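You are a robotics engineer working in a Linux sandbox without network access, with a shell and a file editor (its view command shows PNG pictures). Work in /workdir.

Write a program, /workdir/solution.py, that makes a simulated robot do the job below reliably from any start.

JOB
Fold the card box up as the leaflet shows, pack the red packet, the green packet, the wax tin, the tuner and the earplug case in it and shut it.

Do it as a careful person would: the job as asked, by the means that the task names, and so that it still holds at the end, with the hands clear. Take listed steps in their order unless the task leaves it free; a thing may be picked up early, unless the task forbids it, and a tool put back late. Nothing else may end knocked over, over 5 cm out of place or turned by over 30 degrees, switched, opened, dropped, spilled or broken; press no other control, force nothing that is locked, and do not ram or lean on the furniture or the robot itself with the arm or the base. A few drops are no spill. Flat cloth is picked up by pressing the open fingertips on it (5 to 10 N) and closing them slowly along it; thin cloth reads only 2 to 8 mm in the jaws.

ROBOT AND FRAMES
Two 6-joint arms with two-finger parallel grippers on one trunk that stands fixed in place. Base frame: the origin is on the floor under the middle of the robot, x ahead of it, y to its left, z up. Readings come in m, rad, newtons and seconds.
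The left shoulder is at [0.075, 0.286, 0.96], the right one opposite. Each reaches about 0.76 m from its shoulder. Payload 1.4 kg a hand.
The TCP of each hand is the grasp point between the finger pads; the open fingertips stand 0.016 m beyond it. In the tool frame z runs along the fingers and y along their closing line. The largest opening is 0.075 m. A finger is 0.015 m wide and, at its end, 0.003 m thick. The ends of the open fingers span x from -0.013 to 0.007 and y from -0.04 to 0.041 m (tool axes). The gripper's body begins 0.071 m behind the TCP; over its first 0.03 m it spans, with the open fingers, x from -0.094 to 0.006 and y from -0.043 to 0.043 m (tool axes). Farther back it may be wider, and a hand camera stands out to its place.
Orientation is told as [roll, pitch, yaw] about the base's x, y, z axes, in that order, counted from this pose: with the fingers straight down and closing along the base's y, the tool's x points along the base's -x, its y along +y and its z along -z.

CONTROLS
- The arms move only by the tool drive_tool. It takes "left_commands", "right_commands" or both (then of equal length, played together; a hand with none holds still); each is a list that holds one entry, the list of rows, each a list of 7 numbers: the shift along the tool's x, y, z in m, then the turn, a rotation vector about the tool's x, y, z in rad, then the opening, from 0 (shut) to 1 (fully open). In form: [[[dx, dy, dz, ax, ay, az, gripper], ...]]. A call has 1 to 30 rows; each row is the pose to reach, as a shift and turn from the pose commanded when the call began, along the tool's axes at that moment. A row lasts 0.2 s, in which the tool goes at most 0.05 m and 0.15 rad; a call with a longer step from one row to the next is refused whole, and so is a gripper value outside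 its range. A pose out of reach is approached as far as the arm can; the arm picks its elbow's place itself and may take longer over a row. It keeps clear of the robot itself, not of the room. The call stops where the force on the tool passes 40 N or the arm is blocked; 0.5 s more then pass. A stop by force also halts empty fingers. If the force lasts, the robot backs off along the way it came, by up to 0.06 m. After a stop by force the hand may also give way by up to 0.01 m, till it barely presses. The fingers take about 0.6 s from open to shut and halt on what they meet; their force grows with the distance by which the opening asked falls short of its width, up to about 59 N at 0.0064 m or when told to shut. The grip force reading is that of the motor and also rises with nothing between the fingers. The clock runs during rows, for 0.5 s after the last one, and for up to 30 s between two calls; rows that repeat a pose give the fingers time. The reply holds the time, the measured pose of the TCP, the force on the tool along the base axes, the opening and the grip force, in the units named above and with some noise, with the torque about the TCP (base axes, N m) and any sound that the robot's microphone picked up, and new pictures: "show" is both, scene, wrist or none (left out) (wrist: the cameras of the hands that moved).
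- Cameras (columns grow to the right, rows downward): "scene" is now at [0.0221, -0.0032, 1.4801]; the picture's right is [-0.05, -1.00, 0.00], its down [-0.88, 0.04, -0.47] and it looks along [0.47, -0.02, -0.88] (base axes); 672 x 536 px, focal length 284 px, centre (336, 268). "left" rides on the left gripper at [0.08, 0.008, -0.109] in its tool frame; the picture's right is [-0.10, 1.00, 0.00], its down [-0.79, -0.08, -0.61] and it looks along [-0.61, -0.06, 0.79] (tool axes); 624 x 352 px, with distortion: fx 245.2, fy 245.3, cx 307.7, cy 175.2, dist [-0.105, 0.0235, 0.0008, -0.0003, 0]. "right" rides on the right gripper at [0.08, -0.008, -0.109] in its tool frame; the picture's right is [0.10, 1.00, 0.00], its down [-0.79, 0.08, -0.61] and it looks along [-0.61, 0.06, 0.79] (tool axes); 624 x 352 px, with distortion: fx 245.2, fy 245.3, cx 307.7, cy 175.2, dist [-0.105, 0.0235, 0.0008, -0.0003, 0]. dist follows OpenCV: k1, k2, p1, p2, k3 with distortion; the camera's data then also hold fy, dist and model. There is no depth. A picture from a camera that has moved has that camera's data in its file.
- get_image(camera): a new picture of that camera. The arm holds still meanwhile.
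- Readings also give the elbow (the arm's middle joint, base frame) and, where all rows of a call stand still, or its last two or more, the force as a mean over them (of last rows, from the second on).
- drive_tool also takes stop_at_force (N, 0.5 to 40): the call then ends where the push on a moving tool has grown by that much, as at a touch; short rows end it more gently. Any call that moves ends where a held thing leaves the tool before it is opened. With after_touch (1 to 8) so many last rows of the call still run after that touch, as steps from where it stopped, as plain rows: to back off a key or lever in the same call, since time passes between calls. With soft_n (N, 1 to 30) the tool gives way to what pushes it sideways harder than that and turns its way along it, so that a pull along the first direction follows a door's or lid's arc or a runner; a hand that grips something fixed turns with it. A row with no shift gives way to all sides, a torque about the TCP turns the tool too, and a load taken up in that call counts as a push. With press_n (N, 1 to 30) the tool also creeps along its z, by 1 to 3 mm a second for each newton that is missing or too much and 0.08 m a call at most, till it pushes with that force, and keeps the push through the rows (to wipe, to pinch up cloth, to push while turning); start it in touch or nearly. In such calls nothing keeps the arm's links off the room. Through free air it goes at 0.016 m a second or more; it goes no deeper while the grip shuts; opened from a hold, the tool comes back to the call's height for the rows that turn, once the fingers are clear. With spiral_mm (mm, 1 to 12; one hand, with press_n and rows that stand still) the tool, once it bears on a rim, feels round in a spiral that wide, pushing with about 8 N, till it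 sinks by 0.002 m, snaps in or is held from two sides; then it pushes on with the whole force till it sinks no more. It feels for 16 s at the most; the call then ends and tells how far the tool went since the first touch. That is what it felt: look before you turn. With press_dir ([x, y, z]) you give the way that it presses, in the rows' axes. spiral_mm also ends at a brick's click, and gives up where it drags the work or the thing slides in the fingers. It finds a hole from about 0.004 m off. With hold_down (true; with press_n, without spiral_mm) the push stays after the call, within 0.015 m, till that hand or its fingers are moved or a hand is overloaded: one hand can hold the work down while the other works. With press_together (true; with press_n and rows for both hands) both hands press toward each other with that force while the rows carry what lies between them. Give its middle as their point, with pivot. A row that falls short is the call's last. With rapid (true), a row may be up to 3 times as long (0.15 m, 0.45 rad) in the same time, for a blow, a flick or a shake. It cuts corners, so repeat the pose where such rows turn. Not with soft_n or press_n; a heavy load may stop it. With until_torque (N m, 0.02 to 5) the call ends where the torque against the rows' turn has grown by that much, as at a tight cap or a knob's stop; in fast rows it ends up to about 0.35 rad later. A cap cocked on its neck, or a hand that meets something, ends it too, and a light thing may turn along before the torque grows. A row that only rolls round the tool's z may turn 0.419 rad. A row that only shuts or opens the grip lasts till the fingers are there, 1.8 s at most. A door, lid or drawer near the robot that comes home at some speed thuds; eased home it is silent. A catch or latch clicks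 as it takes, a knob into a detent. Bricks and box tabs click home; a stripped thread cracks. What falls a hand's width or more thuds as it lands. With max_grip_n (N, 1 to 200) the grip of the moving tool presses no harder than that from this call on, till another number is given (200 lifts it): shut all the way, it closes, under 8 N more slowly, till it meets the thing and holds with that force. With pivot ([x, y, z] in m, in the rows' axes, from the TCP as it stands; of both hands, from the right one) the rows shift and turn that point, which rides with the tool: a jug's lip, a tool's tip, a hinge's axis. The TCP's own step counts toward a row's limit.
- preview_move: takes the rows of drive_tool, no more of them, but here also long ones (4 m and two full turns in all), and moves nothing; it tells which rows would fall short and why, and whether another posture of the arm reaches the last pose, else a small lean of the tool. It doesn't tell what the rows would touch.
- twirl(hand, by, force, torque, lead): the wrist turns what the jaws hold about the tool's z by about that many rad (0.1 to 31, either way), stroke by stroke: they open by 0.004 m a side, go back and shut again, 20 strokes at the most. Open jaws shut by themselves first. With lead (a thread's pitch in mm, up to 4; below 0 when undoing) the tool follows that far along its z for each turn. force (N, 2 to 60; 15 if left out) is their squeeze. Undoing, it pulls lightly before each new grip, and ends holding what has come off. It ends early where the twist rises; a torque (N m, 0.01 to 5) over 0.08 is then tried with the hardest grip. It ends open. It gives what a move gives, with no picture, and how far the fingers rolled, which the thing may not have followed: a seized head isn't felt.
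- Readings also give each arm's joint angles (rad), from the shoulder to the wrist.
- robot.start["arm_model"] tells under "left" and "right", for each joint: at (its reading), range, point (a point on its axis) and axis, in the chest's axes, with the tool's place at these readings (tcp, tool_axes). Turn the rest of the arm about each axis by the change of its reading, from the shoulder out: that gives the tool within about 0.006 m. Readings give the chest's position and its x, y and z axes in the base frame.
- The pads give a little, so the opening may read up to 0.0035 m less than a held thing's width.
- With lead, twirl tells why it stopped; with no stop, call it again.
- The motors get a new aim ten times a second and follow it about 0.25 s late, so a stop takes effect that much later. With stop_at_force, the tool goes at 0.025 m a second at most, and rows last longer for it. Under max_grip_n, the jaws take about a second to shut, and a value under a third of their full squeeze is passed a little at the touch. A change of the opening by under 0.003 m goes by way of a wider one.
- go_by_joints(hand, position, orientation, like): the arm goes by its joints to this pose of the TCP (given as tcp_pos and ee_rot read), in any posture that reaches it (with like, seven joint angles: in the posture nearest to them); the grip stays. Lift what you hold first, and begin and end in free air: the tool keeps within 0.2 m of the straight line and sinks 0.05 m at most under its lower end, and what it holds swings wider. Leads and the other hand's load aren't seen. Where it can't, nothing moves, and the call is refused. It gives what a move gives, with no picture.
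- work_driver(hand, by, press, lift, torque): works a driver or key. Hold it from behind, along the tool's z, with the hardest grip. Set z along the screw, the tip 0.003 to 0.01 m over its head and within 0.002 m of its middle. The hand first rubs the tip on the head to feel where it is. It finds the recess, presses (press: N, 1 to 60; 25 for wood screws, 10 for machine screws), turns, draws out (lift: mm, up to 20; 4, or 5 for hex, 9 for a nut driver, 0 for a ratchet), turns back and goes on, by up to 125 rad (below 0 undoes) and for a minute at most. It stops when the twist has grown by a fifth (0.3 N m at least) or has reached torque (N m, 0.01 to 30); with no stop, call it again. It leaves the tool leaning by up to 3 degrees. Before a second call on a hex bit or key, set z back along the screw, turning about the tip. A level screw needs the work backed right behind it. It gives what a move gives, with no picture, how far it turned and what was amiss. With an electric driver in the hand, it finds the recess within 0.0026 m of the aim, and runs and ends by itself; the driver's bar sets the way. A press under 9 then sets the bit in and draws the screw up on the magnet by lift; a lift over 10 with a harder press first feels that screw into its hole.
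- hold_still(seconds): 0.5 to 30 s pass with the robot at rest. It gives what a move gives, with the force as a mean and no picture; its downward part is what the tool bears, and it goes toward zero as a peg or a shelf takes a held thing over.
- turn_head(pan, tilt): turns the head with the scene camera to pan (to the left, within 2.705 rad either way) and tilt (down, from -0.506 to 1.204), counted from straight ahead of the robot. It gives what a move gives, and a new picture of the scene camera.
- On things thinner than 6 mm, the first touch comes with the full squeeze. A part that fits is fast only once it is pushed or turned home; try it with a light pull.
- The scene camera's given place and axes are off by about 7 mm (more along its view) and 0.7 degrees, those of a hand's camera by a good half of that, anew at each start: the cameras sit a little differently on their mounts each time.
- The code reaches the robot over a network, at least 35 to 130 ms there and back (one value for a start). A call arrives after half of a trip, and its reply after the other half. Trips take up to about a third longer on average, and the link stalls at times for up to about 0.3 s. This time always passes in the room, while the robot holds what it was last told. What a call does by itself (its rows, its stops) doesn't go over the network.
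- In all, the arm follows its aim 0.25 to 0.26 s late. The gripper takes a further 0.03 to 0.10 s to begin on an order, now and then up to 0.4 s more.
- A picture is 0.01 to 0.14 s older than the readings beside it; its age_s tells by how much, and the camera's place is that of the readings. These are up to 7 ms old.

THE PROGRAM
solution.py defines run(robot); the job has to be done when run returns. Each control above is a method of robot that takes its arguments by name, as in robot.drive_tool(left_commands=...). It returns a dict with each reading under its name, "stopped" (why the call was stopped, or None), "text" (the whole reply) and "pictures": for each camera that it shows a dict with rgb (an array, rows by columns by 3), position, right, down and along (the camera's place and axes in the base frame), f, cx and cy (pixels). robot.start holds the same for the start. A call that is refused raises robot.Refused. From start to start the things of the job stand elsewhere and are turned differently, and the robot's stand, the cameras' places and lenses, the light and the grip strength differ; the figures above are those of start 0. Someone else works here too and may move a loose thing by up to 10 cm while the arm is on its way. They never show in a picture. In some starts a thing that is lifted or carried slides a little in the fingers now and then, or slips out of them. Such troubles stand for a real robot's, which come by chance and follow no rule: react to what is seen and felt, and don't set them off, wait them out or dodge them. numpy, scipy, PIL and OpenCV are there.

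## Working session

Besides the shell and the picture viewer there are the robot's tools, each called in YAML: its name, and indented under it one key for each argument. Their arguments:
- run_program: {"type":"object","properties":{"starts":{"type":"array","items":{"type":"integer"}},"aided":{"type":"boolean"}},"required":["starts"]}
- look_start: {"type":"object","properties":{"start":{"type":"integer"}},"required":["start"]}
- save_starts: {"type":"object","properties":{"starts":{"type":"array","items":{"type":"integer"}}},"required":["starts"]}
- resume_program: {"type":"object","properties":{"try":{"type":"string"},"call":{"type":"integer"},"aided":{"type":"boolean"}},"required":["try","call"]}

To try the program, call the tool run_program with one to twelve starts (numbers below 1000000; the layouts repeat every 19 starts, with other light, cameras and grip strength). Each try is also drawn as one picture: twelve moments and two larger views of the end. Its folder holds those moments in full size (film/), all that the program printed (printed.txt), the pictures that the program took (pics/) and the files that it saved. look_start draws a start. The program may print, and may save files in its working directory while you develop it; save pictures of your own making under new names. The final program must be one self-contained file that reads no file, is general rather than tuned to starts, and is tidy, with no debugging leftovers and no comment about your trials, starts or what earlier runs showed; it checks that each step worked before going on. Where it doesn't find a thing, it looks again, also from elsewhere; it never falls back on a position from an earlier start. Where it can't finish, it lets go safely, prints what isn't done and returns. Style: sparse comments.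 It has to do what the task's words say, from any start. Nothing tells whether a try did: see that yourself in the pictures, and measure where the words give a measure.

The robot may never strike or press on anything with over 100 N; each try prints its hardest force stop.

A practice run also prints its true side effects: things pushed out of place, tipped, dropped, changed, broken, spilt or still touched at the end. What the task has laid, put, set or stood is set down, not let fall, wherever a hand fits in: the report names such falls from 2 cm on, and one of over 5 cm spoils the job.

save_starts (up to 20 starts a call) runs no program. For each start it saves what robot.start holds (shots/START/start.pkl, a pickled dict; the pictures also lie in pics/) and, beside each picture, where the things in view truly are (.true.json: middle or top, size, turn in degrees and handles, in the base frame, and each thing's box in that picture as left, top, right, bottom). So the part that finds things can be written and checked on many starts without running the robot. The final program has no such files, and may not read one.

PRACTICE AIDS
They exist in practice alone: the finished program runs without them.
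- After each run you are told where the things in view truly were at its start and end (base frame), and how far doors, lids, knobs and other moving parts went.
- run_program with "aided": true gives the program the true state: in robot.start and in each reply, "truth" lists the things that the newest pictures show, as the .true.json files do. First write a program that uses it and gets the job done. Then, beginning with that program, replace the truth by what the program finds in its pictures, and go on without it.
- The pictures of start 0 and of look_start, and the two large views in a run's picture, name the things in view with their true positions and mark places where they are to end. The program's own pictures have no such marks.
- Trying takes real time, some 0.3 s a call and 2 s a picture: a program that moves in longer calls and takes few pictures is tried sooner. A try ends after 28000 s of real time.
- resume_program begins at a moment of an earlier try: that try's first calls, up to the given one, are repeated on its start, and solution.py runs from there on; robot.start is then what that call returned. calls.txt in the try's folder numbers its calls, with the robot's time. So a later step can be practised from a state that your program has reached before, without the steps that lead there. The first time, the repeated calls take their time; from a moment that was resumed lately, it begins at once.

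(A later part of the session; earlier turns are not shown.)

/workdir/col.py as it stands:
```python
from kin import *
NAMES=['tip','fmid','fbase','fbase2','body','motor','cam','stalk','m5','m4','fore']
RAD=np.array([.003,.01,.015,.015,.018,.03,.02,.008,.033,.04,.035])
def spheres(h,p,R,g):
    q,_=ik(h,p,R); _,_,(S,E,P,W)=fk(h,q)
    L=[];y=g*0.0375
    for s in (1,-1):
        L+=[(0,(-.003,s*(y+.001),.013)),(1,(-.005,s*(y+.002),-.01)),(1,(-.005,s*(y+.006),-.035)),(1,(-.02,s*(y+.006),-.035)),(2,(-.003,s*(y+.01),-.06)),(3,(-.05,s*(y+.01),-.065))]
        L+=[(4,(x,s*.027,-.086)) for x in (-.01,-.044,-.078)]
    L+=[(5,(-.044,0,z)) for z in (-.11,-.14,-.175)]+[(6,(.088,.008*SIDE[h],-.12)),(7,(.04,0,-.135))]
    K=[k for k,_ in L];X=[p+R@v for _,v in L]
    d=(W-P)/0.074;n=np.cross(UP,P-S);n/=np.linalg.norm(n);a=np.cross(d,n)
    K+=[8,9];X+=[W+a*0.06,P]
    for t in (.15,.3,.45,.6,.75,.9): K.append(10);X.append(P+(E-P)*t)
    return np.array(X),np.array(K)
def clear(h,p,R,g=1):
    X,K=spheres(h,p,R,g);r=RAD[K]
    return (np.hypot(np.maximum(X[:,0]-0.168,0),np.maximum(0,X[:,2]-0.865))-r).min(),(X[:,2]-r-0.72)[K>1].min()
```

```bash
cd /workdir; cat src/p5_moves.py src/p6_job.py; cat dev.py dry.py exp.py solution.py L.sh M.sh
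```

```text
def tool_axes(fingers, closing):
    return np.c_[cross(closing, fingers), closing, fingers]


def tip_pose(tips, fingers, closing, gap):
    return tips - FINGERTIP * fingers, tool_axes(fingers, closing), gap


def raised(pose, by):
    return pose[0] + by * UP, pose[1], pose[2]


def backed(pose, by):
    return pose[0] - by * pose[1][:, 2], pose[1], pose[2]


def opened(pose, gap):
    return pose[0], pose[1], gap


def swing(start, end, step=12):
    return np.linspace(start, end, int(abs(end - start) / step) + 2)


class Crease:
    """Poses of a hand at one spot of a crease whose parent panel lies on the table."""

    def __init__(self, arm, box, name, spot, length):
        p, R = box.frame()
        self.arm, self.length = arm, length
        self.place, self.way = p + R @ vec(*spot, 0) / 1000, R @ PANELS[name][2]
        self.flip = np.sign(cross(UP, self.way) @ (arm.base - self.place))
        self.slant = max(range(0, 31, 5), key=lambda slant: min(
            0.15, *(arm.margin(*self.hand(self.place + r * self.ray(a), a, 0, slant)[:2]) for a, r in ((36, 0.06), (150, 0.02)))))

    def ray(self, angle):
        return np.cos(np.radians(angle)) * self.way + np.sin(np.radians(angle)) * UP

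    def hand(self, tips, angle, gap, slant=None):
        slant = np.radians(self.slant if slant is None else slant)
        back = np.cos(slant) * self.ray(angle) + np.sin(slant) * self.flip * cross(UP, self.way)
        return tip_pose(tips, -back, self.flip * self.ray(angle - 90), gap)

    def pinch(self, angle, press, spare=0.0):
        """One fingertip presses just inside the crease, the other is at the flap's edge."""
        sink = 0.00015 * press * UP
        inner = self.place - (0.002 + spare) * self.way + CARD / 2 * UP - sink
        outer = self.place + (self.length + spare) * self.ray(angle) + CARD / 2 * self.ray(angle - 90) - 0.67 * sink
        tilt = np.degrees(np.arcsin(unit(outer - inner)[2]))
        return self.arm.pushing(self.hand((inner + outer) / 2, 90 + tilt, np.linalg.norm(outer - inner), 0), -press * UP, inner)

    def grip(self, angle, radius, gap=0.0):
        """The pads on both faces of the flap."""
        return self.hand(self.place + radius * self.ray(angle), angle, gap)


def carried(pose, box, places):
    """The poses of a hand that slides the box through places given as x, y and yaw."""
    p, R, gap = pose
    path, last = [], vec(box['x'], box['y'], box['yaw'])
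    for place in places:
        for x, y, yaw in np.linspace(last, place, len(swing(last[2], place[2])))[1:]:
            turn = rz(yaw - box['yaw'])
            path.append((vec(x, y, TABLE) + turn @ (p - box.at(0, 0, 0)), turn @ R, gap))
        last = place
    return path


def station(arm, spot, bearing, radius, yaw):
    """The box's place that has a spot of it at a bearing and radius from an arm, turned by yaw from that bearing."""
    centre = arm.base + rz(bearing) @ vec(radius, 0, 0) - rz(bearing + yaw) @ vec(*spot, 0) / 1000
    return vec(centre[0], centre[1], bearing + yaw)


def on_inner_wall(crease, front, top, inner, reach, off=0.0):
    total = front + top + inner
    return (crease.place + 0.045 * crease.ray(front) + 0.007 * crease.ray(front + top)
            + reach * crease.ray(total) + off * crease.ray(total - 90))


def sprung(angle):
    """Where a crease comes to rest after it was bent this far."""
    return max(0, 0.58 * angle - 8)


class Job:
    def __init__(self, robot):
        self.robot, self.hands = robot, Hands(robot)
        self.box = None

    @property
    def left(self):
        return self.hands.arms['left']

    @property
    def right(self):
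        return self.hands.arms['right']

    def expect(self, changes):
        self.box = self.box.changed(changes)

    def crease(self, name, spot, length):
        return Crease(self.left, self.box, name, spot, length)

    def lift_flap(self, crease, to=55):
        hands, above = self.hands, crease.pinch(0, 0, 0.005)
        hands.travel('left', raised(above, 0.008), 0.1)
        hands.settle('left', raised(above, 0.005))
        hands.go('left', crease.pinch(0, 4, 0.005), crease.pinch(0, 4), crease.pinch(0, 4), crease.pinch(0, 21), speed=0.04)
        hands.go('left', opened(crease.pinch(0, 21), 0.02), max_grip_n=12, wait=3)
        for angle in swing(10, to):
            hands.go('left', opened(crease.pinch(angle, min(21, 29 - angle / 4)), 0.02), turn=0.3)
            if hands.gap('left') < crease.length - 0.01:
                break
        note('lift', angle, hands.gap('left') * 1e3, hands.robot.news())
        hands.go('left', crease.pinch(angle - 5, 0, 0.007), raised(crease.pinch(angle / 2, 0, 0.007), 0.07))

    def take_flap(self, crease, rest):
        """Get the pads on both faces of a raised flap; returns its angle and the fingertips' radius."""
        hands, angle = self.hands, max(rest, 36)
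        edge = crease.place + crease.length * crease.ray(rest)
        overlap = min(crease.length - 0.014, 0.028, (edge[2] - TABLE - 0.008) / np.sin(np.radians(angle)))
        mouth = edge + crease.ray(angle + 90) * (0.008 if rest < 36 else 0)
        hands.travel('left', crease.hand(mouth + 0.02 * crease.ray(angle) + 0.03 * UP, max(angle, 50), 0.026))
        hands.go('left', crease.hand(mouth + 0.015 * crease.ray(angle), angle, 0.026),
                 crease.hand(mouth - overlap * crease.ray(angle), angle, 0.026), speed=0.08)
        hands.go('left', crease.grip(angle, crease.length - overlap), speed=0.02, max_grip_n=200, wait=3)
        note('took', crease.slant, overlap * 1e3, hands.gap('left') * 1e3, hands.robot.news())
        return angle, crease.length - overlap

    def let_go(self, h, gap=0.025):
        pose = opened(self.hands.aim(h), gap)
        self.hands.go(h, pose, pose, pose, backed(pose, 0.04))

    def fold_flap(self, name, spot, length, to, strokes):
        """Raise a flap and bend it so far over that it springs back to about upright."""
        for _ in range(6):
            crease = self.crease(name, spot, length)
            if length * np.sin(np.radians(self.box[name])) < 0.0085:
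                self.lift_flap(crease)
                self.look({name: 20})
                continue
            start, radius = self.take_flap(crease, self.box[name])
            deep = length - radius > 0.018
            angles = [*swing(start, to)] + [*swing(to, 85), *swing(85, to)] * (strokes - 1) if deep else swing(start, 85)
            self.hands.go('left', *[crease.grip(a, radius) for a in angles], wait=2)
            note('bent', self.robot.news())
            self.hands.go('left', *[crease.grip(a, radius) for a in swing(angles[-1], sprung(angles[-1]) + 2)])
            self.let_go('left')
            self.look({name: sprung(angles[-1])})
            if deep:
                return
        raise Trouble(f'the {name} does not stand up')

    def slide_box(self, *places):
        """Take the box by a standing side and slide it."""
        box, grips = self.box, []
        for name, s in (('left side', -1), ('right side', 1)):
            for flip in (1, -1) if box[name] > 55 else ():
                crease = self.crease(name, (91.5 * s, 15 * s * flip), 0.045)
                crease.flip = flip
                grips.append(crease.hand(crease.place + 0.02 * crease.ray(box[name]), box[name], 0, 0))
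        grip = max(grips, key=lambda g: min(self.left.margin(p, R) for p, R, _ in [g] + carried(g, box, places)))
        self.hands.travel('left', opened(backed(grip, 0.04), 0.03), 0.1)
        self.hands.go('left', opened(grip, 0.03), grip, max_grip_n=200, wait=3)
        self.hands.go('left', *carried(grip, box, places), speed=0.12, turn=0.5)
        self.let_go('left')
        self.look(dict(zip(('x', 'y', 'yaw'), places[-1])))

    def swing_ear(self, side, end, to=96):
        """One fingertip pins the flat wall while the other swings the ear in."""
        box, hands = self.box, self.hands
        pin = box.at(36 * side, 110 * end, 3)

        def compass(x, y, press):
            foot = pin - 0.0001 * press * UP
            span = box.at(x * side, y * end, 3) - pin
            span += 0.14 * np.linalg.norm(span) * UP
            closing = unit(span)
            pose = tip_pose(foot + span / 2, unit(closing * closing[2] - UP), -side * end * closing, np.linalg.norm(span))
            return self.left.pushing(pose, -press * UP, foot)
        arc = [(91.5 - 38 * np.sin(a), 68.5 + 38 * np.cos(a)) for a in np.radians(swing(0, to))]
        hands.travel('left', raised(compass(110, 105, 0), 0.01), 0.1)
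        hands.go('left', compass(110, 105, 16), *[compass(*at, 16) for at in arc], speed=0.05, turn=0.5, wait=2)
        note('swung', hands.robot.news())
        hands.go('left', *[compass(*at, 16) for at in arc[:2:-1]], compass(*arc[3], 0), raised(compass(*arc[3], 0), 0.07), speed=0.1)
        self.look({f"{'right' if side > 0 else 'left'} {'back' if end > 0 else 'front'} ear": 55})

    def hold_floor(self, y, press=18):
        """The left fingertips pin the floor, leaning away toward the lid."""
        crease = self.crease('back', (-15, y), 0)
        pose = crease.hand(crease.place + 0.003 * UP, 48, 0, 0)
        self.hands.travel('left', raised(pose, 0.02), 0.1)
        self.hands.go('left', pose, self.left.pushing(pose, -press * UP, crease.place), speed=0.08)
        return pose

    def pull_front(self):
        """The right hand takes the standing inner wall and draws the front wall up."""
        hands, box = self.hands, self.box
        crease = Crease(self.right, box, 'front', (-15, -71.5), 0.045)
        crease.slant = 10

        def grip(front, top, inner):
            return crease.hand(on_inner_wall(crease, front, top, inner, 0.016), front + top + inner, 0)
        start = vec(box['front'], box['top'], box['inner'])
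        hands.travel('right', opened(backed(grip(*start), 0.04), 0.03), 0.1)
        hands.go('right', opened(grip(*start), 0.03), grip(*start), max_grip_n=200, wait=3)
        hands.follow('right', [grip(*a) for a in np.linspace(start, (92, 0, 10), 8)[1:]])
        hands.go('right', *[grip(*a) for a in np.linspace((92, 0, 10), (50, 0, 45), 4)])
        self.let_go('right')
        self.look({'front': 44, 'inner': 50})

    def roll_front(self):
        """One fingertip pushes the inner wall over and down while the other keeps the front wall up."""
        hands = self.hands
        crease = Crease(self.right, self.box, 'front', (-15, -71.5), 0.045)
        crease.slant = 10

        def push(front, top, inner, reach, angle):
            tip = on_inner_wall(crease, front, top, inner, reach, 0.002)
            across = crease.ray(angle - 90)
            gap = min(0.04, (CARD / 2 - (tip - crease.place) @ crease.ray(front - 90)) / (across @ crease.ray(front - 90))
                      if front + top + inner > 175 else 1)
            return crease.hand(tip + gap / 2 * across, angle, gap)
        keys = np.array([(30, 0, 45, 0.026, 55), (60, 5, 55, 0.026, 55), (85, 10, 70, 0.026, 55), (90, 12, 100, 0.026, 65),
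                         (90, 20, 120, 0.028, 80), (90, 90, 90, 0.032, 90)])
        path = [push(*k) for a, b in zip(keys, keys[1:]) for k in np.linspace(a, b, 4)[1:]]
        hands.travel('right', push(*keys[0]), 0.1)
        hands.follow('right', path)
"""dev harness: loads src/*.py into one namespace, with logging"""
import glob, pickle, os, time
import numpy as np
np.set_printoptions(suppress=True,precision=1,linewidth=250)
_log=None
def note(*a):
    global _log
    a=[round(float(x),2) if isinstance(x,(float,np.floating)) else x for x in a]
    if os.getcwd()=='/workdir': print(*a); return
    if _log is None: _log=open('log.txt','w')
    print(*a,file=_log,flush=True)
for f in sorted(glob.glob('/workdir/src/p*.py')): exec(compile(open(f).read(),f,'exec'))
SHORT={'left wing':'lw','right wing':'rw','right front ear':'rfe','left front ear':'lfe','right back ear':'rbe','left back ear':'lbe','wall top':'top','inner wall':'inn','front wall':'fw','back wall':'bw','right side':'rs','left side':'ls','lid':'lid','lid flap':'flap','left lid wing':'lw','right lid wing':'rw'}
MINE={'wall top':'top','inner wall':'inner','front wall':'front','back wall':'back','lid flap':'flap','left lid wing':'left wing','right lid wing':'right wing'}
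class Spy:
    """wraps the robot: counts calls, keeps replies and the truth"""
    def __init__(s,robot):
        s.robot=robot; s.start=robot.start; s.Refused=robot.Refused; s.n=0; s.hist=[]; s.true={}; s.shown={}; s.things={}; s.take(robot.start)
    def take(s,r):
        for t in r.get('truth',[]):
            s.things[t['name']]=t
            if t['name']=='card box': s.true.update(x=t['centre'][0],y=t['centre'][1],yaw=t['yaw']); s.zt=(t['centre'][2]*1e3-721.5,t['tilt'])
            elif 'now' in t: n=t['name'][9:]; s.true[MINE.get(n,n)]=t['now']
    def news(s):
        o=[]
        d=dict(s.true)
        if 'x' in d: d.update(x=d['x']*1e3,y=d['y']*1e3,z=s.zt[0],tilt=s.zt[1])
        for k,v in d.items():
            if abs(v-s.shown.get(k,0))>1.1: s.shown[k]=v; o.append(f"{SHORT.get(k,k)}={v:.0f}")
        return ' '.join(o)
    gauge=None; zt=(0,0)
    def setgauge(s,box): s.gauge=(vec(s.true['x'],s.true['y'],0),vec(box['x'],box['y'],0),box['yaw']-s.true['yaw'])
    def box(s):
        b=Box(**s.true)
        if s.gauge is None: return b
        a,c,d=s.gauge;p=c+rz(d)@(vec(b['x'],b['y'],0)-a)
        return b.changed(dict(x=p[0],y=p[1],yaw=b['yaw']+d))
    def __getattr__(s,k):
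        def f(**kw):
            r=getattr(s.robot,k)(**kw); s.n+=1; s.take(r); s.hist.append((s.n,dict(s.true),r)); return r
        return f
VERBOSE=[False]
_drive=Hands.drive
def drive(s,rows,options):
    try: return _drive(s,rows,options)
    finally:
        r=s.reply
        extra=[l[:90] for l in r['text'].split('\n') if l and not l.startswith(('left_','right_','t:','chest','head','left joints','right joints','stops so'))]
        if VERBOSE[0] or extra:
            b=s.robot.box() if 'x' in s.robot.true else Box(0,0,0); Y=rz(b['yaw']); o=[]
            f=lambda v,k: ','.join(f'{x:.{k}f}' for x in v)
            for h in rows:
                p,R=s.pose(h); o.append(f"{h[0]}({f((p+R[:,2]*FINGERTIP-b.at(0,0,0))@Y*1e3,1)}) e({f((p-s.aim(h)[0])@Y*1e3,0)}) F({f(r[h+'_wrist_force']@Y,0)}) g{s.gap(h)*1e3:.1f}/{s.squeeze(h):.0f}")
            note(s.robot.n,*o,s.robot.news(),*extra)
Hands.drive=drive
def keep(hands,name,**more):
    d={k:v for k,v in hands.__dict__.items() if k not in('robot','reply')}
    more['gauge']=hands.robot.gauge; pickle.dump((d,more,hands.robot.true),open(name+'.pkl','wb')); note('KEEP',name,hands.robot.n)
def restore(hands,run,name):
    d,more,true=pickle.load(open(glob.glob(f'/workdir/runs/{run}*')[0]+f'/{name}.pkl','rb')); hands.__dict__.update(d); hands.robot.true={**true,**hands.robot.true}
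    hands.robot.gauge=more.get('gauge')
    if hands.robot.gauge is None and 'x' in hands.robot.true: hands.robot.setgauge(more['box'])
    return more
MODE=['true']
_look=getattr(Job,'look',None)
def look(s,changes={},**k):
    if MODE[0]=='eye': return _look(s,changes,**k)
    s.expect(changes)
    if MODE[0]=='true': s.box=s.robot.box(); note('  >',s.robot.news())
Job.look=look
def begin(robot,run,name):
    J=Job(robot); more=restore(J.hands,run,name); J.__dict__.update({k:v for k,v in more.items() if k!='gauge'})
    if MODE[0]!='eye': J.box=robot.box()
    if MODE[0]=='dry': robot.robot.at={h:(*J.hands.sent[h],J.hands.opening[h]) for h in J.hands.sent}; J.hands.reply=robot.robot.reply()
    return J
def save(J,name): keep(J.hands,name,**{k:v for k,v in J.__dict__.items() if k not in('robot','hands')})
class Fake:
    class Refused(Exception): pass
    def __init__(s): s.at={h:(vec(.3,y,.9),DOWN,.075) for h,y in(('left',.4),('right',-.4))}; s.start=s.reply(); s.rows=0; s.arms={h:Arm(h) for h in s.at}
    def reply(s):
        r={'text':'','stopped':None}
        for h,(p,R,g) in s.at.items(): r.update({h+'_tcp_pos':p,h+'_ee_rot':Rotation.from_matrix(R@DOWN).as_euler('xyz'),h+'_finger_gap':g if abs(g-.02)>1e-6 else .05,h+'_gripper_force':0,h+'_wrist_force':np.zeros(3)})
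        return r
    def drive_tool(s,**k):
        for h,(p,R,g) in list(s.at.items()):
            for r in k.get(h+'_commands',[[]])[0]: s.at[h]=(p+R@r[:3],R@rotv(r[3:6]),r[6]*.075); s.rows+=1
        a,b=(s.arms[h].spheres(*s.at[h]) for h in s.at); d=(np.linalg.norm(a[:,None,:3]-b[None,:,:3],axis=2)-a[:,None,3]-b[None,:,3]).min()
        if d<.03: print('NEAR',round(d,3))
        return s.reply()
    def hold_still(s,**k): return s.reply()
import dev,traceback
dev.MODE[0]='dry'; dev.Hands.picture=lambda s,n:None; dev.keep=lambda *a,**k:None
import exp
dev.note=exp.note=lambda *a:a[0]=='unreachable' and print(*a)
r=dev.Fake()
try: exp.main(dev.Spy(r)); print('dry ok',r.rows*.2,'s')
except Exception as e: print('DRY ERR',[f'{f.name}:{f.lineno}' for f in traceback.extract_tb(e.__traceback__)][1:],repr(e))
from dev import *
def main(robot):
    J=begin(robot,'037_start6','sides');H=J.hands;h='left'
    for name,s,tests in (('left side',-1,((85,1,0),(85,6,0),(60,6,0),(36,6,0),(36,6,0),(85,1,30))),('right side',1,((85,1,30),(85,1,30),(85,1,90),(85,0,30),(36,3,0),(36,3,0),(85,0,90)))):
        J.slide_box(*([vec(.35,.2,-50)] if s<0 else []),station(J.left,(91.5*s,0),5 if s<0 else -18,.3,-90))
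        for low,n,T in tests:
            if n:
                C=J.crease(name,(91.5*s,0),.045);C.slant=15
                a,r=J.take_flap(C,J.box[name])
                H.go(h,*[C.grip(x,r) for x in [*swing(a,140)]+[*swing(140,low),*swing(low,140)]*(n-1)],wait=1);m=robot.true[name]
            for _ in range(T//30): robot.hold_still(seconds=30)
            if n: H.go(h,*[C.grip(x,r) for x in swing(140,85)]);J.let_go(h)
            J.box=robot.box() if MODE[0]!='dry' else J.box;note(name,low,n,T,m,'->',robot.true[name])
    save(J,'sides')
import sys, pickle, traceback
sys.path.insert(0,'/workdir')
import dev, exp
def run(robot):
    spy=dev.Spy(robot)
    try: exp.main(spy)
    except Exception as e: dev.note('ERR',[f'{f.name}:{f.lineno}' for f in traceback.extract_tb(e.__traceback__)][1:],repr(e))
    finally: pickle.dump(spy.hist,open('hist.pkl','wb'))
for d in $(ls -d /workdir/runs/* | tail -${1:-1}); do echo "== $(basename $d)"; sed -E 's/  +/ /g; s/\[ /[/g' $d/log.txt; done
d=$(ls -d /workdir/runs/* | tail -1)
python3 /workdir/mont.py ${2:-3} ${3:-0.8} $(ls $d/pics/*.png | grep -v /000_ | tail -n ${1:-6})
```

```bash
cd /workdir; cat src/p4_vision.py; ls runs | tail -5; ls runs/041_start6 runs/041_start6/film; cat exp_cal.py | head -40; ls view pics | head -60
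```

```text
class View:
    """A picture with its camera."""

    def __init__(self, picture):
        self.eye = vec(*picture['position'])
        self.axes = Rotation.from_matrix(np.c_[picture['right'], picture['down'], picture['along']]).as_matrix()
        self.focal = vec(picture['f'], picture.get('fy', picture['f']))
        self.centre = vec(picture['cx'], picture['cy'])
        self.lens = picture.get('dist', np.zeros(5))
        self.rgb = cv2.GaussianBlur(picture['rgb'].astype(np.float32), (0, 0), 0.6)
        self.light = self.rgb.sum(2)
        self.brown = (self.rgb[..., 0] - self.rgb[..., 2]) / (self.light + 30)
        self.hidden = np.zeros_like(self.light)

    def project(self, points, nudge=np.zeros(6)):
        local = (points - self.eye - nudge[:3]) @ (rotv(nudge[3:]) @ self.axes)
        depth = np.maximum(local[..., 2], 0.01)
        x, y = local[..., 0] / depth, local[..., 1] / depth
        k1, k2, p1, p2 = self.lens[:4]
        r2 = x * x + y * y
        gain = 1 + k1 * r2 + k2 * r2 * r2
        return self.centre + self.focal * np.stack([x * gain + 2 * p1 * x * y + p2 * (r2 + 2 * x * x),
                                                    y * gain + p1 * (r2 + 2 * y * y) + 2 * p2 * x * y], -1)

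    def shift(self, nudge):
        self.eye, self.axes = self.eye + nudge[:3], rotv(nudge[3:]) @ self.axes

    def sees(self, pixels):
        inside = (pixels > 3).all(-1) & (pixels < vec(*self.light.shape[::-1]) - 4).all(-1)
        return inside & (sample(self.hidden, pixels) < 0.01)

    def plan(self, image, low, high, step, z):
        """The picture laid on a level plane; rows run along x and columns along y."""
        x, y = np.meshgrid(np.arange(low[0], high[0], step), np.arange(low[1], high[1], step), indexing='ij')
        return sample(image, self.project(np.stack([x, y, np.full_like(x, z)], -1)))


def sample(image, pixels):
    grid = np.clip(pixels, -9, 9999).astype(np.float32).reshape(len(pixels), -1, 2)
    found = cv2.remap(image, grid[..., 0], grid[..., 1], cv2.INTER_LINEAR, borderMode=cv2.BORDER_REPLICATE)
    return found.reshape(pixels.shape[:-1] + image.shape[2:])


def find_blank(view):
    """Match the outline of the flat blank on the whole table; returns the box and a score up to 1."""
    step, low, half = 0.005, vec(-0.1, -0.5), 64
    brown = view.plan(view.brown, low, (1.0, 0.8), step, TABLE)
    table, card = np.percentile(brown[80:150, 70:190], (20, 88))
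    mask = np.clip((brown - table) / (card - table), 0, 1).astype(np.float32)
    best = (0, None)
    for yaw in range(-180, 180, 3):
        shape = np.zeros((2 * half + 1, 2 * half + 1), np.float32)
        for _, _, _, outline in PANELS.values():
            corners = (outline @ rz(yaw)[:2, :2].T / step + half)[:, ::-1]
            cv2.fillPoly(shape, [np.int32(np.round(corners * 16))], 1, shift=4)
        ring = cv2.dilate(shape, np.ones((7, 7))) - shape
        _, score, _, (j, i) = cv2.minMaxLoc(cv2.matchTemplate(mask, shape / shape.sum() - ring / ring.sum(), cv2.TM_CCORR))
        if score > best[0]:
            best = score, Box(*(low + (vec(i, j) + half) * step), yaw)
    return best[::-1]


def match_edges(view, box, reach):
    """Seek the box's outline and creases in the picture, within reach pixels of where they should be."""
    points, out, along, crease, _ = box.edges(view.eye)
    pixels = view.project(points)
    normal = unit((view.project(points + 0.001 * along) - pixels)[:, ::-1] * [1, -1] + 1e-9)
    normal *= np.sign(((view.project(points + 0.001 * out) - pixels) * normal).sum(1))[:, None]
    lines = pixels[:, None] + normal[:, None] * np.arange(-reach - 2, reach + 2.1, 0.25)[None, :, None]
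    fall = -gaussian_filter1d(sample(view.brown, lines), 4, order=1, mode='nearest') / 0.004
    dip = gaussian_filter1d(np.log(sample(view.light, lines) + 1), 8, order=2, mode='nearest', truncate=8) / 0.00025
    score = np.where(crease[:, None], dip, fall)[:, 8:-8]
    best, each = score.argmax(1), np.arange(len(score))
    found = lines[each, best + 8]
    open_edge = np.isinf(box.depth(view.eye, points + 0.008 * out))
    good = (score[each, best] > 1) & (best > 0) & (best < score.shape[1] - 1) & view.sees(found) & view.sees(pixels)
    good &= np.where(crease, reach <= 10, open_edge | (reach <= 4))
    return points[good], found[good], normal[good]


def align_camera(view, box, shift, turn, reaches):
    """Correct the camera by the flat blank; returns the covariance of its pose, or None."""
    for reach in reaches:
        points, found, normal = match_edges(view, box, reach)
        if len(points) < 60:
            return None
        fit = least_squares(lambda n: np.r_[((view.project(points, n) - found) * normal).sum(1), n[:3] / shift, n[3:] / turn],
                            np.zeros(6), loss='cauchy', f_scale=reach / 6, x_scale=0.02)
        view.shift(fit.x)
    if np.median(np.abs(fit.fun)) > 0.5 or len(points) < 150:
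        return None
    return np.linalg.inv(fit.jac.T @ fit.jac)


def swing_camera(view, box):
    """Turn a badly known camera roughly onto the blank."""
    points, out, _, crease, _ = box.edges(view.eye)
    keep = ~crease & np.isinf(box.depth(view.eye, points + 0.008 * out))
    inner, outer = (points - 0.01 * out)[keep], (points + 0.01 * out)[keep]

    def contrast(nudge):
        a, b = view.project(inner, nudge), view.project(outer, nudge)
        return ((sample(view.brown, a) - sample(view.brown, b)) * (view.sees(a) & view.sees(b))).sum()
    turns = np.radians(np.arange(-12, 12.1, 1.5))
    view.shift(max((np.r_[0, 0, 0, view.axes @ [a, b, 0]] for a in turns for b in turns), key=contrast))


def gripper_mask(views):
    """The pixels that stay dark in all of a hand's pictures."""
    light = np.median([v.light / np.median(v.light[:150]) for v in views], 0)
    finger = np.percentile(light[170:, 200:420], 25)
    mask = cv2.resize(light, None, fx=4, fy=4) < (finger + np.median(light[60:110, 220:400])) / 2
    _, parts = cv2.connectedComponents(mask.astype(np.uint8))
    return parts == np.bincount(parts[-200:, 900:1600][mask[-200:, 900:1600]], minlength=1).argmax()


def fingertip_pixel(mask, near):
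    u, v = np.int32(near * 4)
    rows, columns = np.nonzero(mask[v - 120:v + 120, u - 140:u + 140])
    if not len(rows):
        return near
    top = rows <= rows.min() + 6
    return (vec(u - 140 + columns[top].mean(), v - 120 + rows.min()) - 1.5) / 4


def survey_poses(arm, box, count):
    """Varied poses from which the hand's camera sees much of the blank."""
    rng, found = np.random.default_rng(0), []
    for _ in range(1500):
        target = box.at(rng.uniform(-70, 70), rng.uniform(-110, 130), 0)
        R = rz(arm.bearing(target)) @ ry(rng.uniform(-40, 25)) @ rx(rng.uniform(-45, 45)) @ rz(rng.uniform(-100, 100)) @ DOWN
        look, camera = R @ [-0.61, 0, 0.79], R @ [0.08, 0, -0.109]
        p = target + look * (rng.uniform(0.08, 0.13) + camera[2]) / min(look[2], -0.1) - camera
        if look[2] < -0.55 and arm.joints(p, R)[1] > 0.25 and arm.room(p, R) > 0.045:
            found.append((p, R, OPENING))
            if len(found) == 80:
                break
    if len(found) < count:
        raise Trouble(f'the {arm.name} hand cannot look at the blank')
    joints = np.array([arm.joints(p, R)[0] for p, R, _ in found]) * [1.5, 1.5, 1, 1, 1, 0.6]
    chosen = [0]
    while len(chosen) < count:
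        chosen.append(np.linalg.norm(joints[:, None] - joints[chosen], axis=2).min(1).argmax())
    return [found[i] for i in sorted(chosen, key=lambda i: joints[i, 5])]


def calibrate(hands, h, box, count):
    """Find an arm's errors from its camera's pictures of the flat blank."""
    arm, shots = hands.arms[h], []
    for pose in survey_poses(arm, box, count):
        try:
            hands.go(h, pose, wait=2)
        except Trouble:
            continue
        shots.append((hands.picture(h), *hands.reading(h)))
    mask = gripper_mask([view for view, _, _ in shots])
    arm.hidden = cv2.dilate(mask[2::4, 2::4].astype(np.float32), np.ones((9, 9)))
    view, p, R = shots[0]
    place, axes = R.T @ (view.eye - p), R.T @ view.axes
    tips = np.array([[0.0, s * 0.0387, FINGERTIP] for s in (1, -1)])
    tip_pixels = np.array([fingertip_pixel(mask, near) for near in view.project(tips @ R.T + p)])
    sightings = []
    for view, p, R in shots:
        view.hidden = arm.hidden
        swing_camera(view, box)
        spread = align_camera(view, box, 0.02, 0.1, (24, 16, 10, 6, 4, 4))
        if spread is not None:
            q = arm.joints(p, R)[0]
            weight = np.linalg.inv(np.linalg.cholesky(spread + np.diag([0.0005] * 3 + [0.0015] * 3) ** 2))
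            sightings.append((q, arm.levers(q), view.eye, view.axes, weight))
    if len(sightings) < 4:
        raise Trouble(f'the {h} camera does not see the blank')
    view.eye, view.axes = place, axes

    def misfit(error):
        parts = [(error - arm.PRIOR) / arm.SPREAD, (view.project(tips, error[16:]) - tip_pixels).ravel() / TIPSIG]
        for q, levers, eye, seen, weight in sightings:
            p, R = arm.placed(q, levers, error)
            parts.append(weight @ np.r_[p + R @ (place + error[16:19]) - eye, rotvec(R @ rotv(error[19:]) @ axes @ seen.T)])
        return np.concatenate(parts)
    fit = least_squares(misfit, least_squares(misfit, arm.PRIOR, x_scale=0.01).x, x_scale=0.01, loss='soft_l1', ftol=1e-4)
    note('cal', h, len(sightings), fit.fun[26:].std(), 'tips', fit.fun[22:26] * TIPSIG, 'off', np.degrees(fit.x[:6]), 'base', fit.x[6:9] * 1e3, 'tilt', np.degrees(fit.x[9:11]), 'sag', fit.x[11:16] * 100, 'cam', fit.x[16:19] * 1e3)
    if fit.fun[26:].std() > 2.5:
        raise Trouble(f'the pictures of the {h} camera disagree')
    arm.error = fit.x
TIPSIG = 20
040_start6
041_start6
042_start6
043_start6
044_start6
runs/041_start6:
calls.txt
curled.pkl
ears.pkl
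film
film.png
hist.pkl
log.txt
pics
printed.txt
pulled.pkl
solution.py

runs/041_start6/film:
00_197s.png
01_197s.png
02_208s.png
03_219s.png
04_231s.png
05_247s.png
06_262s.png
07_276s.png
08_292s.png
09_309s.png
10_327s.png
11_343s.png
from lib import *
from col import clear
def main(b):
    c,yaw=truebox(b.r)
    rng=np.random.default_rng(1)
    park={h:(A(0.32,0.4*SIDE[h],0.93),rz(0)@DOWN,1) for h in HANDS}
    b.move(**park,show='both')
    for h in HANDS:
        k=0
        while k<14:
            az=np.degrees(np.arctan2(c[1]-0.3*SIDE[h],c[0]-0.06))
            R=rz(az)@ry(rng.uniform(-35,25))@rx(rng.uniform(-35,35))@rz(rng.uniform(-100,100))@DOWN
            look=R@[-0.61,0,0.79]; cam=R@[0.08,0,-0.109]
            if look[2]>-0.55: continue
            z=rng.uniform(0.78,0.86)
            tgt=c+A(*rng.uniform(-0.06,0.06,2),0)
            p=tgt-look*((z+cam[2]-0.72)/-look[2])-cam
            if ik(h,p,R)[1]<0.12 or min(clear(h,p,R))<0.03: continue
            try: b.move(**{h:(p,R,1)},hold=1,show='wrist')
            except RuntimeError: continue
            k+=1
        b.move(**{h:[(b.cmd[h][0]*[1,1,0]+[0,0,0.85],b.cmd[h][1]),park[h]]})
pics:

view:
blank.png
m.png
m1.png
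m2.png
```

View /workdir/start0/pics/000_scene.png

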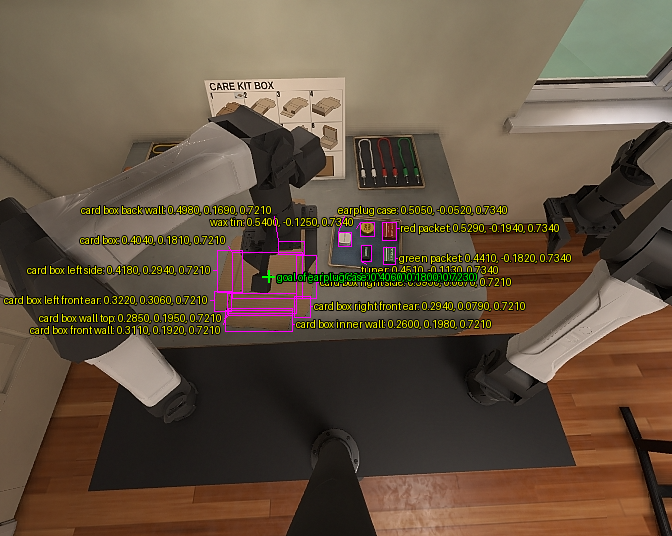

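```bash
cd /workdir; sed -E 's/  +/ /g' runs/041_start6/log.txt | cut -c1-170; cat shots/0/pics/*scene*.true.json | head -c 5000; ls shots/0 shots/0/pics
```

```text
 > x=349 y=179 yaw=11 rs=78 ls=77
swung rs=82 rfe=104
 > y=182 rs=78 rfe=54
swung yaw=9 top=1 ls=87 lfe=104
 > y=185 ls=77 lfe=52
 > x=357 y=392 yaw=1
KEEP ears 15
lift 55.0 39.0 top=5 inner=49
 > y=394 top=-0 inner=21
took 0 15.32 2.1 y=396 top=4 inner=31
bent top=11 inner=72
 > top=1 inner=35
took 0 28.0 1.9 y=399
bent y=397 rfe=66 top=9 inner=120 lfe=66
 > x=359 rfe=54 top=0 inner=62 lfe=52
 > x=350 y=159 yaw=10
KEEP curled 42
45 r(-21.9,-149.7,51.7) e(-0,-1,1) F(-0,-1,2) g30.2/0 
46 r(-17.8,-130.4,16.8) e(-3,0,1) F(-1,-2,2) g2.2/50 
47 r(-17.2,-128.8,22.3) e(-2,-1,-6) F(-2,-1,-1) g2.2/51 front=4
48 r(-18.9,-125.5,35.8) e(-2,-4,-10) F(-4,-2,-4) g2.2/51 front=16 inner=57
49 r(-19.8,-118.6,49.0) e(-3,-8,-11) F(-3,-3,-6) g2.2/51 rs=74 back=2 front=25 rfe=55 ls=73 inner=53 lfe=54 z=2 tilt=2
50 r(-19.5,-111.7,57.2) e(-4,-14,-12) F(-6,-6,-5) g2.2/51 rs=69 front=35 rfe=59 ls=67 inner=49 lfe=58
51 r(-18.8,-101.6,65.2) e(-4,-22,-12) F(-10,-9,-2) g2.2/51 rs=65 front=48 rfe=66 ls=63 inner=42 lfe=65
52 r(-17.7,-85.0,70.6) e(-3,-26,-9) F(-6,-9,-2) g2.2/50 front=68 rfe=78 inner=30 lfe=78
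53 r(-17.6,-75.3,70.0) e(1,-27,-5) F(-6,-12,-2) g2.2/51 back=0 front=78 rfe=84 top=-1 inner=26 lfe=83 z=-0 tilt=0
54 r(-17.6,-106.8,55.4) e(-2,-2,-2) F(6,6,-1) g2.2/51 front=43 rfe=63 inner=54 lfe=61
55 r(-22.3,-103.6,93.6) e(-0,-2,-3) F(-1,-1,-2) g25.1/0 front=36 lfe=54
 > 
KEEP pulled 55
56 r(-12.0,-138.7,44.9) e(3,3,4) F(-2,-1,2) g40.4/0 rfe=57
57 r(-14.3,-132.5,47.3) e(1,-3,-2) F(-1,-1,-2) g40.4/0 top=0 inner=58
58 r(-15.5,-119.3,52.9) e(0,-5,-5) F(-0,-1,0) g40.4/0 front=45 rfe=64 ls=62 inner=64 lfe=62
59 r(-15.8,-104.7,58.4) e(-0,-8,-5) F(-3,-4,1) g40.3/0 front=54 rfe=70 top=2 inner=68 lfe=69
60 r(-15.4,-89.0,62.0) e(-0,-7,-2) F(-3,-4,0) g40.4/0 front=64 rfe=76 inner=70 lfe=77
61 r(-15.2,-76.3,57.9) e(-0,-6,0) F(-2,-4,2) g40.3/0 rs=68 front=72 rfe=82 ls=67 inner=76 lfe=82
62 r(-15.7,-64.9,55.1) e(-0,-5,5) F(-1,-5,2) g40.4/0 front=82 rfe=96 inner=74 lfe=96
63 r(-14.6,-58.8,54.6) e(0,-3,11) F(-2,-5,5) g33.0/3 rs=69 front=90 rfe=105 ls=68 inner=73 lfe=106
64 r(-14.5,-54.5,52.0) e(1,2,19) F(-4,-6,6) g32.4/2 rs=71 front=96 rfe=114 ls=70 inner=71 lfe=115
65 r(-14.2,-53.4,50.7) e(2,7,29) F(-3,-6,10) g32.2/7 rfe=116 lfe=117
66 r(-13.9,-53.2,50.8) e(3,13,42) F(-4,-8,14) g30.1/5 ls=72
67 r(-14.2,-52.5,50.1) e(4,21,56) F(-6,-9,20) g29.4/12 rs=73 front=98 rfe=118 top=5 lfe=119
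68 r(-13.9,-52.2,50.1) e(6,31,72) F(-6,-8,24) g27.7/18 ls=73
69 r(-14.7,-53.5,45.3) e(8,40,89) F(-6,-7,31) g27.4/22 rfe=120 top=6 lfe=121
70 r(-10.2,-56.7,57.1) e(0,0,0) F(3,0,5) g17.8/2 x=348 y=162 front=96 inner=74 stopped in row 2 (right hand): the arm was blocked; the commanded pose is now the measured
ERR ['main:11', 'roll_front:146', 'follow:113'] Trouble('the card resists too hard')
{"time_s": 0.0, "things": [{"name": "card box", "centre": [0.404, 0.181, 0.721], "size": [0.183, 0.143, 0.003], "yaw": -97.0, "tilt": 0, "foot_top_z": [0.72, 0.723], "box": [232, 252, 302, 298]}, {"name": "red packet", "centre": [0.529, -0.194, 0.734], "size": [0.056, 0.04, 0.018], "yaw": 172.0, "tilt": 0, "foot_top_z": [0.725, 0.743], "box": [382, 222, 396, 240]}, {"name": "card box inside", "top": [0.406, 0.18, 0.723], "size": [0.156, 0.106], "yaw": -97.0}, {"name": "green packet", "centre": [0.441, -0.182, 0.734], "size": [0.05, 0.034, 0.018], "yaw": 172.0, "tilt": 0, "foot_top_z": [0.725, 0.743], "box": [383, 247, 395, 264]}, {"name": "wax tin", "centre": [0.54, -0.125, 0.734], "size": [0.044, 0.044, 0.018], "yaw": 172.0, "tilt": 0, "foot_top_z": [0.725, 0.743], "box": [360, 222, 374, 236]}, {"name": "tuner", "centre": [0.451, -0.113, 0.734], "size": [0.048, 0.03, 0.018], "yaw": 172.0, "tilt": 0, "foot_top_z": [0.725, 0.743], "box": [361, 245, 371, 261]}, {"name": "earplug case", "centre": [0.505, -0.052, 0.734], "size": [0.04, 0.04, 0.018], "yaw": 172.0, "tilt": 0, "foot_top_z": [0.725, 0.743], "box": [338, 232, 351, 246]}, {"name": "card box right front ear", "centre": [0.294, 0.079, 0.721], "handles": [[0.273, 0.086, 0.721]], "moves": "turns", "axis": [0.12, 0.99, 0.0], "pivot": [0.323, 0.075, 0.721], "now": -0.0, "shut_open": [90.0, 0.0], "box": [294, 296, 310, 317]}, {"name":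 "card box wall top", "centre": [0.285, 0.195, 0.721], "moves": "turns", "axis": [0.12, 0.99, 0.0], "pivot": [0.289, 0.195, 0.721], "now": -0.0, "shut_open": [90.0, 0.0], "box": [228, 308, 292, 315]}, {"name": "card box inner wall", "centre": [0.26, 0.198, 0.721], "handles": [[0.246, 0.2, 0.721]], "moves": "turns", "axis": [0.12, 0.99, 0.0], "pivot": [0.282, 0.196, 0.721], "now": 0.0, "shut_open": [90.0, 0.0], "box": [225, 310, 292, 331]}, {"name": "card box front wall", "centre": [0.311, 0.192, 0.721], "moves": "turns", "axis": [0.12, 0.99, 0.0], "pivot": [0.333, 0.189, 0.721], "now": -0.0, "shut_open": [90.0, 0.0], "box": [227, 293, 296, 313]}, {"name": "card box right side", "centre": [0.39, 0.067, 0.721], "moves": "turns", "axis": [-0.99, 0.12, 0.0], "pivot": [0.393, 0.09, 0.721], "now": 0.0, "shut_open": [90.0, 0.0], "box": [296, 255, 316, 298]}, {"name": "card box right back ear", "centre": [0.483, 0.056, 0.721], "handles": [[0.503, 0.058, 0.721]], "moves": "turns", "axis": [-0.12, -0.99, 0.0], "pivot": [0.458, 0.058, 0.721], "now": 0.0, "shut_open": [90.0, 0.0]}, {"name": "card box left front ear", "centre": [0.322, 0.306, 0.721], "handles": [[0.299, 0.299, 0.721]], "moves": "turns", "axis": [0.12, 0.99, 0.0], "pivot": [0.351, 0.303, 0.721], "now": -0.0, "shut_open": [90.0, 0.0], "box": [214, 291, 231, 311]}, {"name": "card box back wall", "centre": [0.498, 0.169, 0.721], "moves": "turns", "axis": [-0.12, -0.99, 0.0], "pivot": [0.475, 0.172, 0.721], "now": -0.0, "shut_open": [90.0, 0.0], "box": [278, 241, 304, 254]}, {"name": "card box left side", "centre": [0.418, 0.294, 0.721], "moves": "turns", "axis": [0.99, -0.12, 0.0], "pivot": [0.416, 0.271, 0.721], "now": 0.0, "shut_open": [90.0, 0.0], "box": [217, 250, 242, 292]}]}shots/0:
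pics
start.pkl

shots/0/pics:
000_left.json
000_left.png
000_left.true.json
000_right.json
000_right.png
000_right.true.json
000_scene.json
000_scene.png
000_scene.true.json
```

View /workdir/runs/041_start6/film.png

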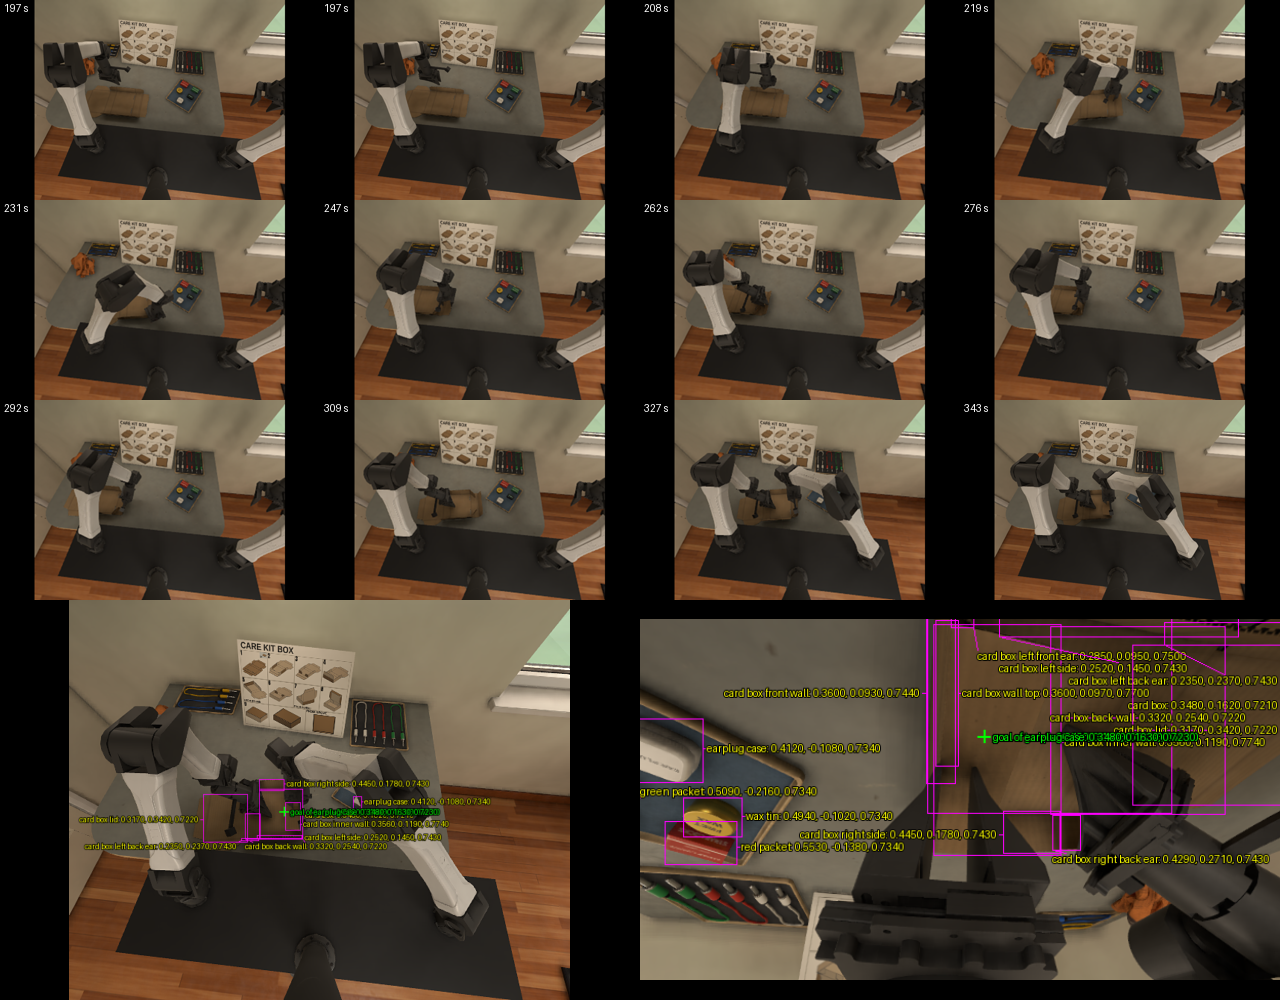

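```bash
cd /workdir; sed -E 's/  +/ /g' runs/043_start6/log.txt | cut -c1-130 | head -40; sed -E 's/  +/ /g' runs/044_start6/log.txt | grep -v took | cut -c1-130
```

```text
3 l(-60.4,2.8,12.2) e(-25,-6,31) F(-0,0,12) g33.0/0 x=357 y=281 rs=77 ls=128
4 l(-60.7,2.8,10.5) e(-25,-6,28) F(2,1,12) g29.1/0 ls=135
5 l(-65.1,3.1,9.1) e(-24,-6,24) F(2,0,11) g25.4/3 lbe=-2 lfe=-2
6 l(-70.8,2.2,7.0) e(-17,-6,17) F(3,0,13) g22.6/3 
7 l(-81.5,1.0,4.3) e(-8,-5,14) F(-2,2,20) g20.7/6 ls=101
8 l(-85.2,0.1,3.6) e(0,0,0) F(-2,2,10) g24.4/0 ls=81 stopped in row 4 (left hand): the force on the tool passed its limit at 53 N 
 > x=360 ls=77
12 l(54.0,2.3,11.5) e(59,2,38) F(-7,3,24) g34.3/0 x=363 rs=134
13 l(56.3,2.0,10.4) e(62,1,36) F(-4,3,16) g29.6/3 rs=136 rbe=-4 rfe=-4
14 l(63.6,2.7,8.2) e(65,0,32) F(2,1,11) g24.7/3 rs=135 rbe=-1 rfe=-2
15 l(69.0,2.9,5.5) e(59,-2,26) F(-0,-0,10) g22.4/2 
16 l(79.0,3.5,1.8) e(47,-3,23) F(0,2,12) g21.3/5 x=360 rs=99
17 l(82.5,3.4,-1.4) e(29,-4,27) F(-1,2,15) g20.0/0 rs=82
 > x=342 rs=81
KEEP sides 18
 > x=366 y=218 yaw=-83 rs=78 ls=77
left side 85 1 0 138.7 -> 78.5
left side 85 6 0 138.7 -> 80.0
left side 60 6 0 138.7 -> 80.5
left side 36 6 0 138.7 -> 78.8
left side 36 6 0 138.6 -> 78.8
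left side 85 1 30 138.7 -> 81.3
 > x=369 y=266 yaw=-107
right side 85 1 30 139.0 -> 81.8
right side 85 1 30 138.7 -> 81.8
right side 85 1 90 138.7 -> 81.8
right side 85 0 30 138.7 -> 81.8
right side 36 3 0 138.7 -> 79.8
right side 36 3 0 138.7 -> 79.5
right side 85 0 90 138.7 -> 79.5
KEEP sides 109
```

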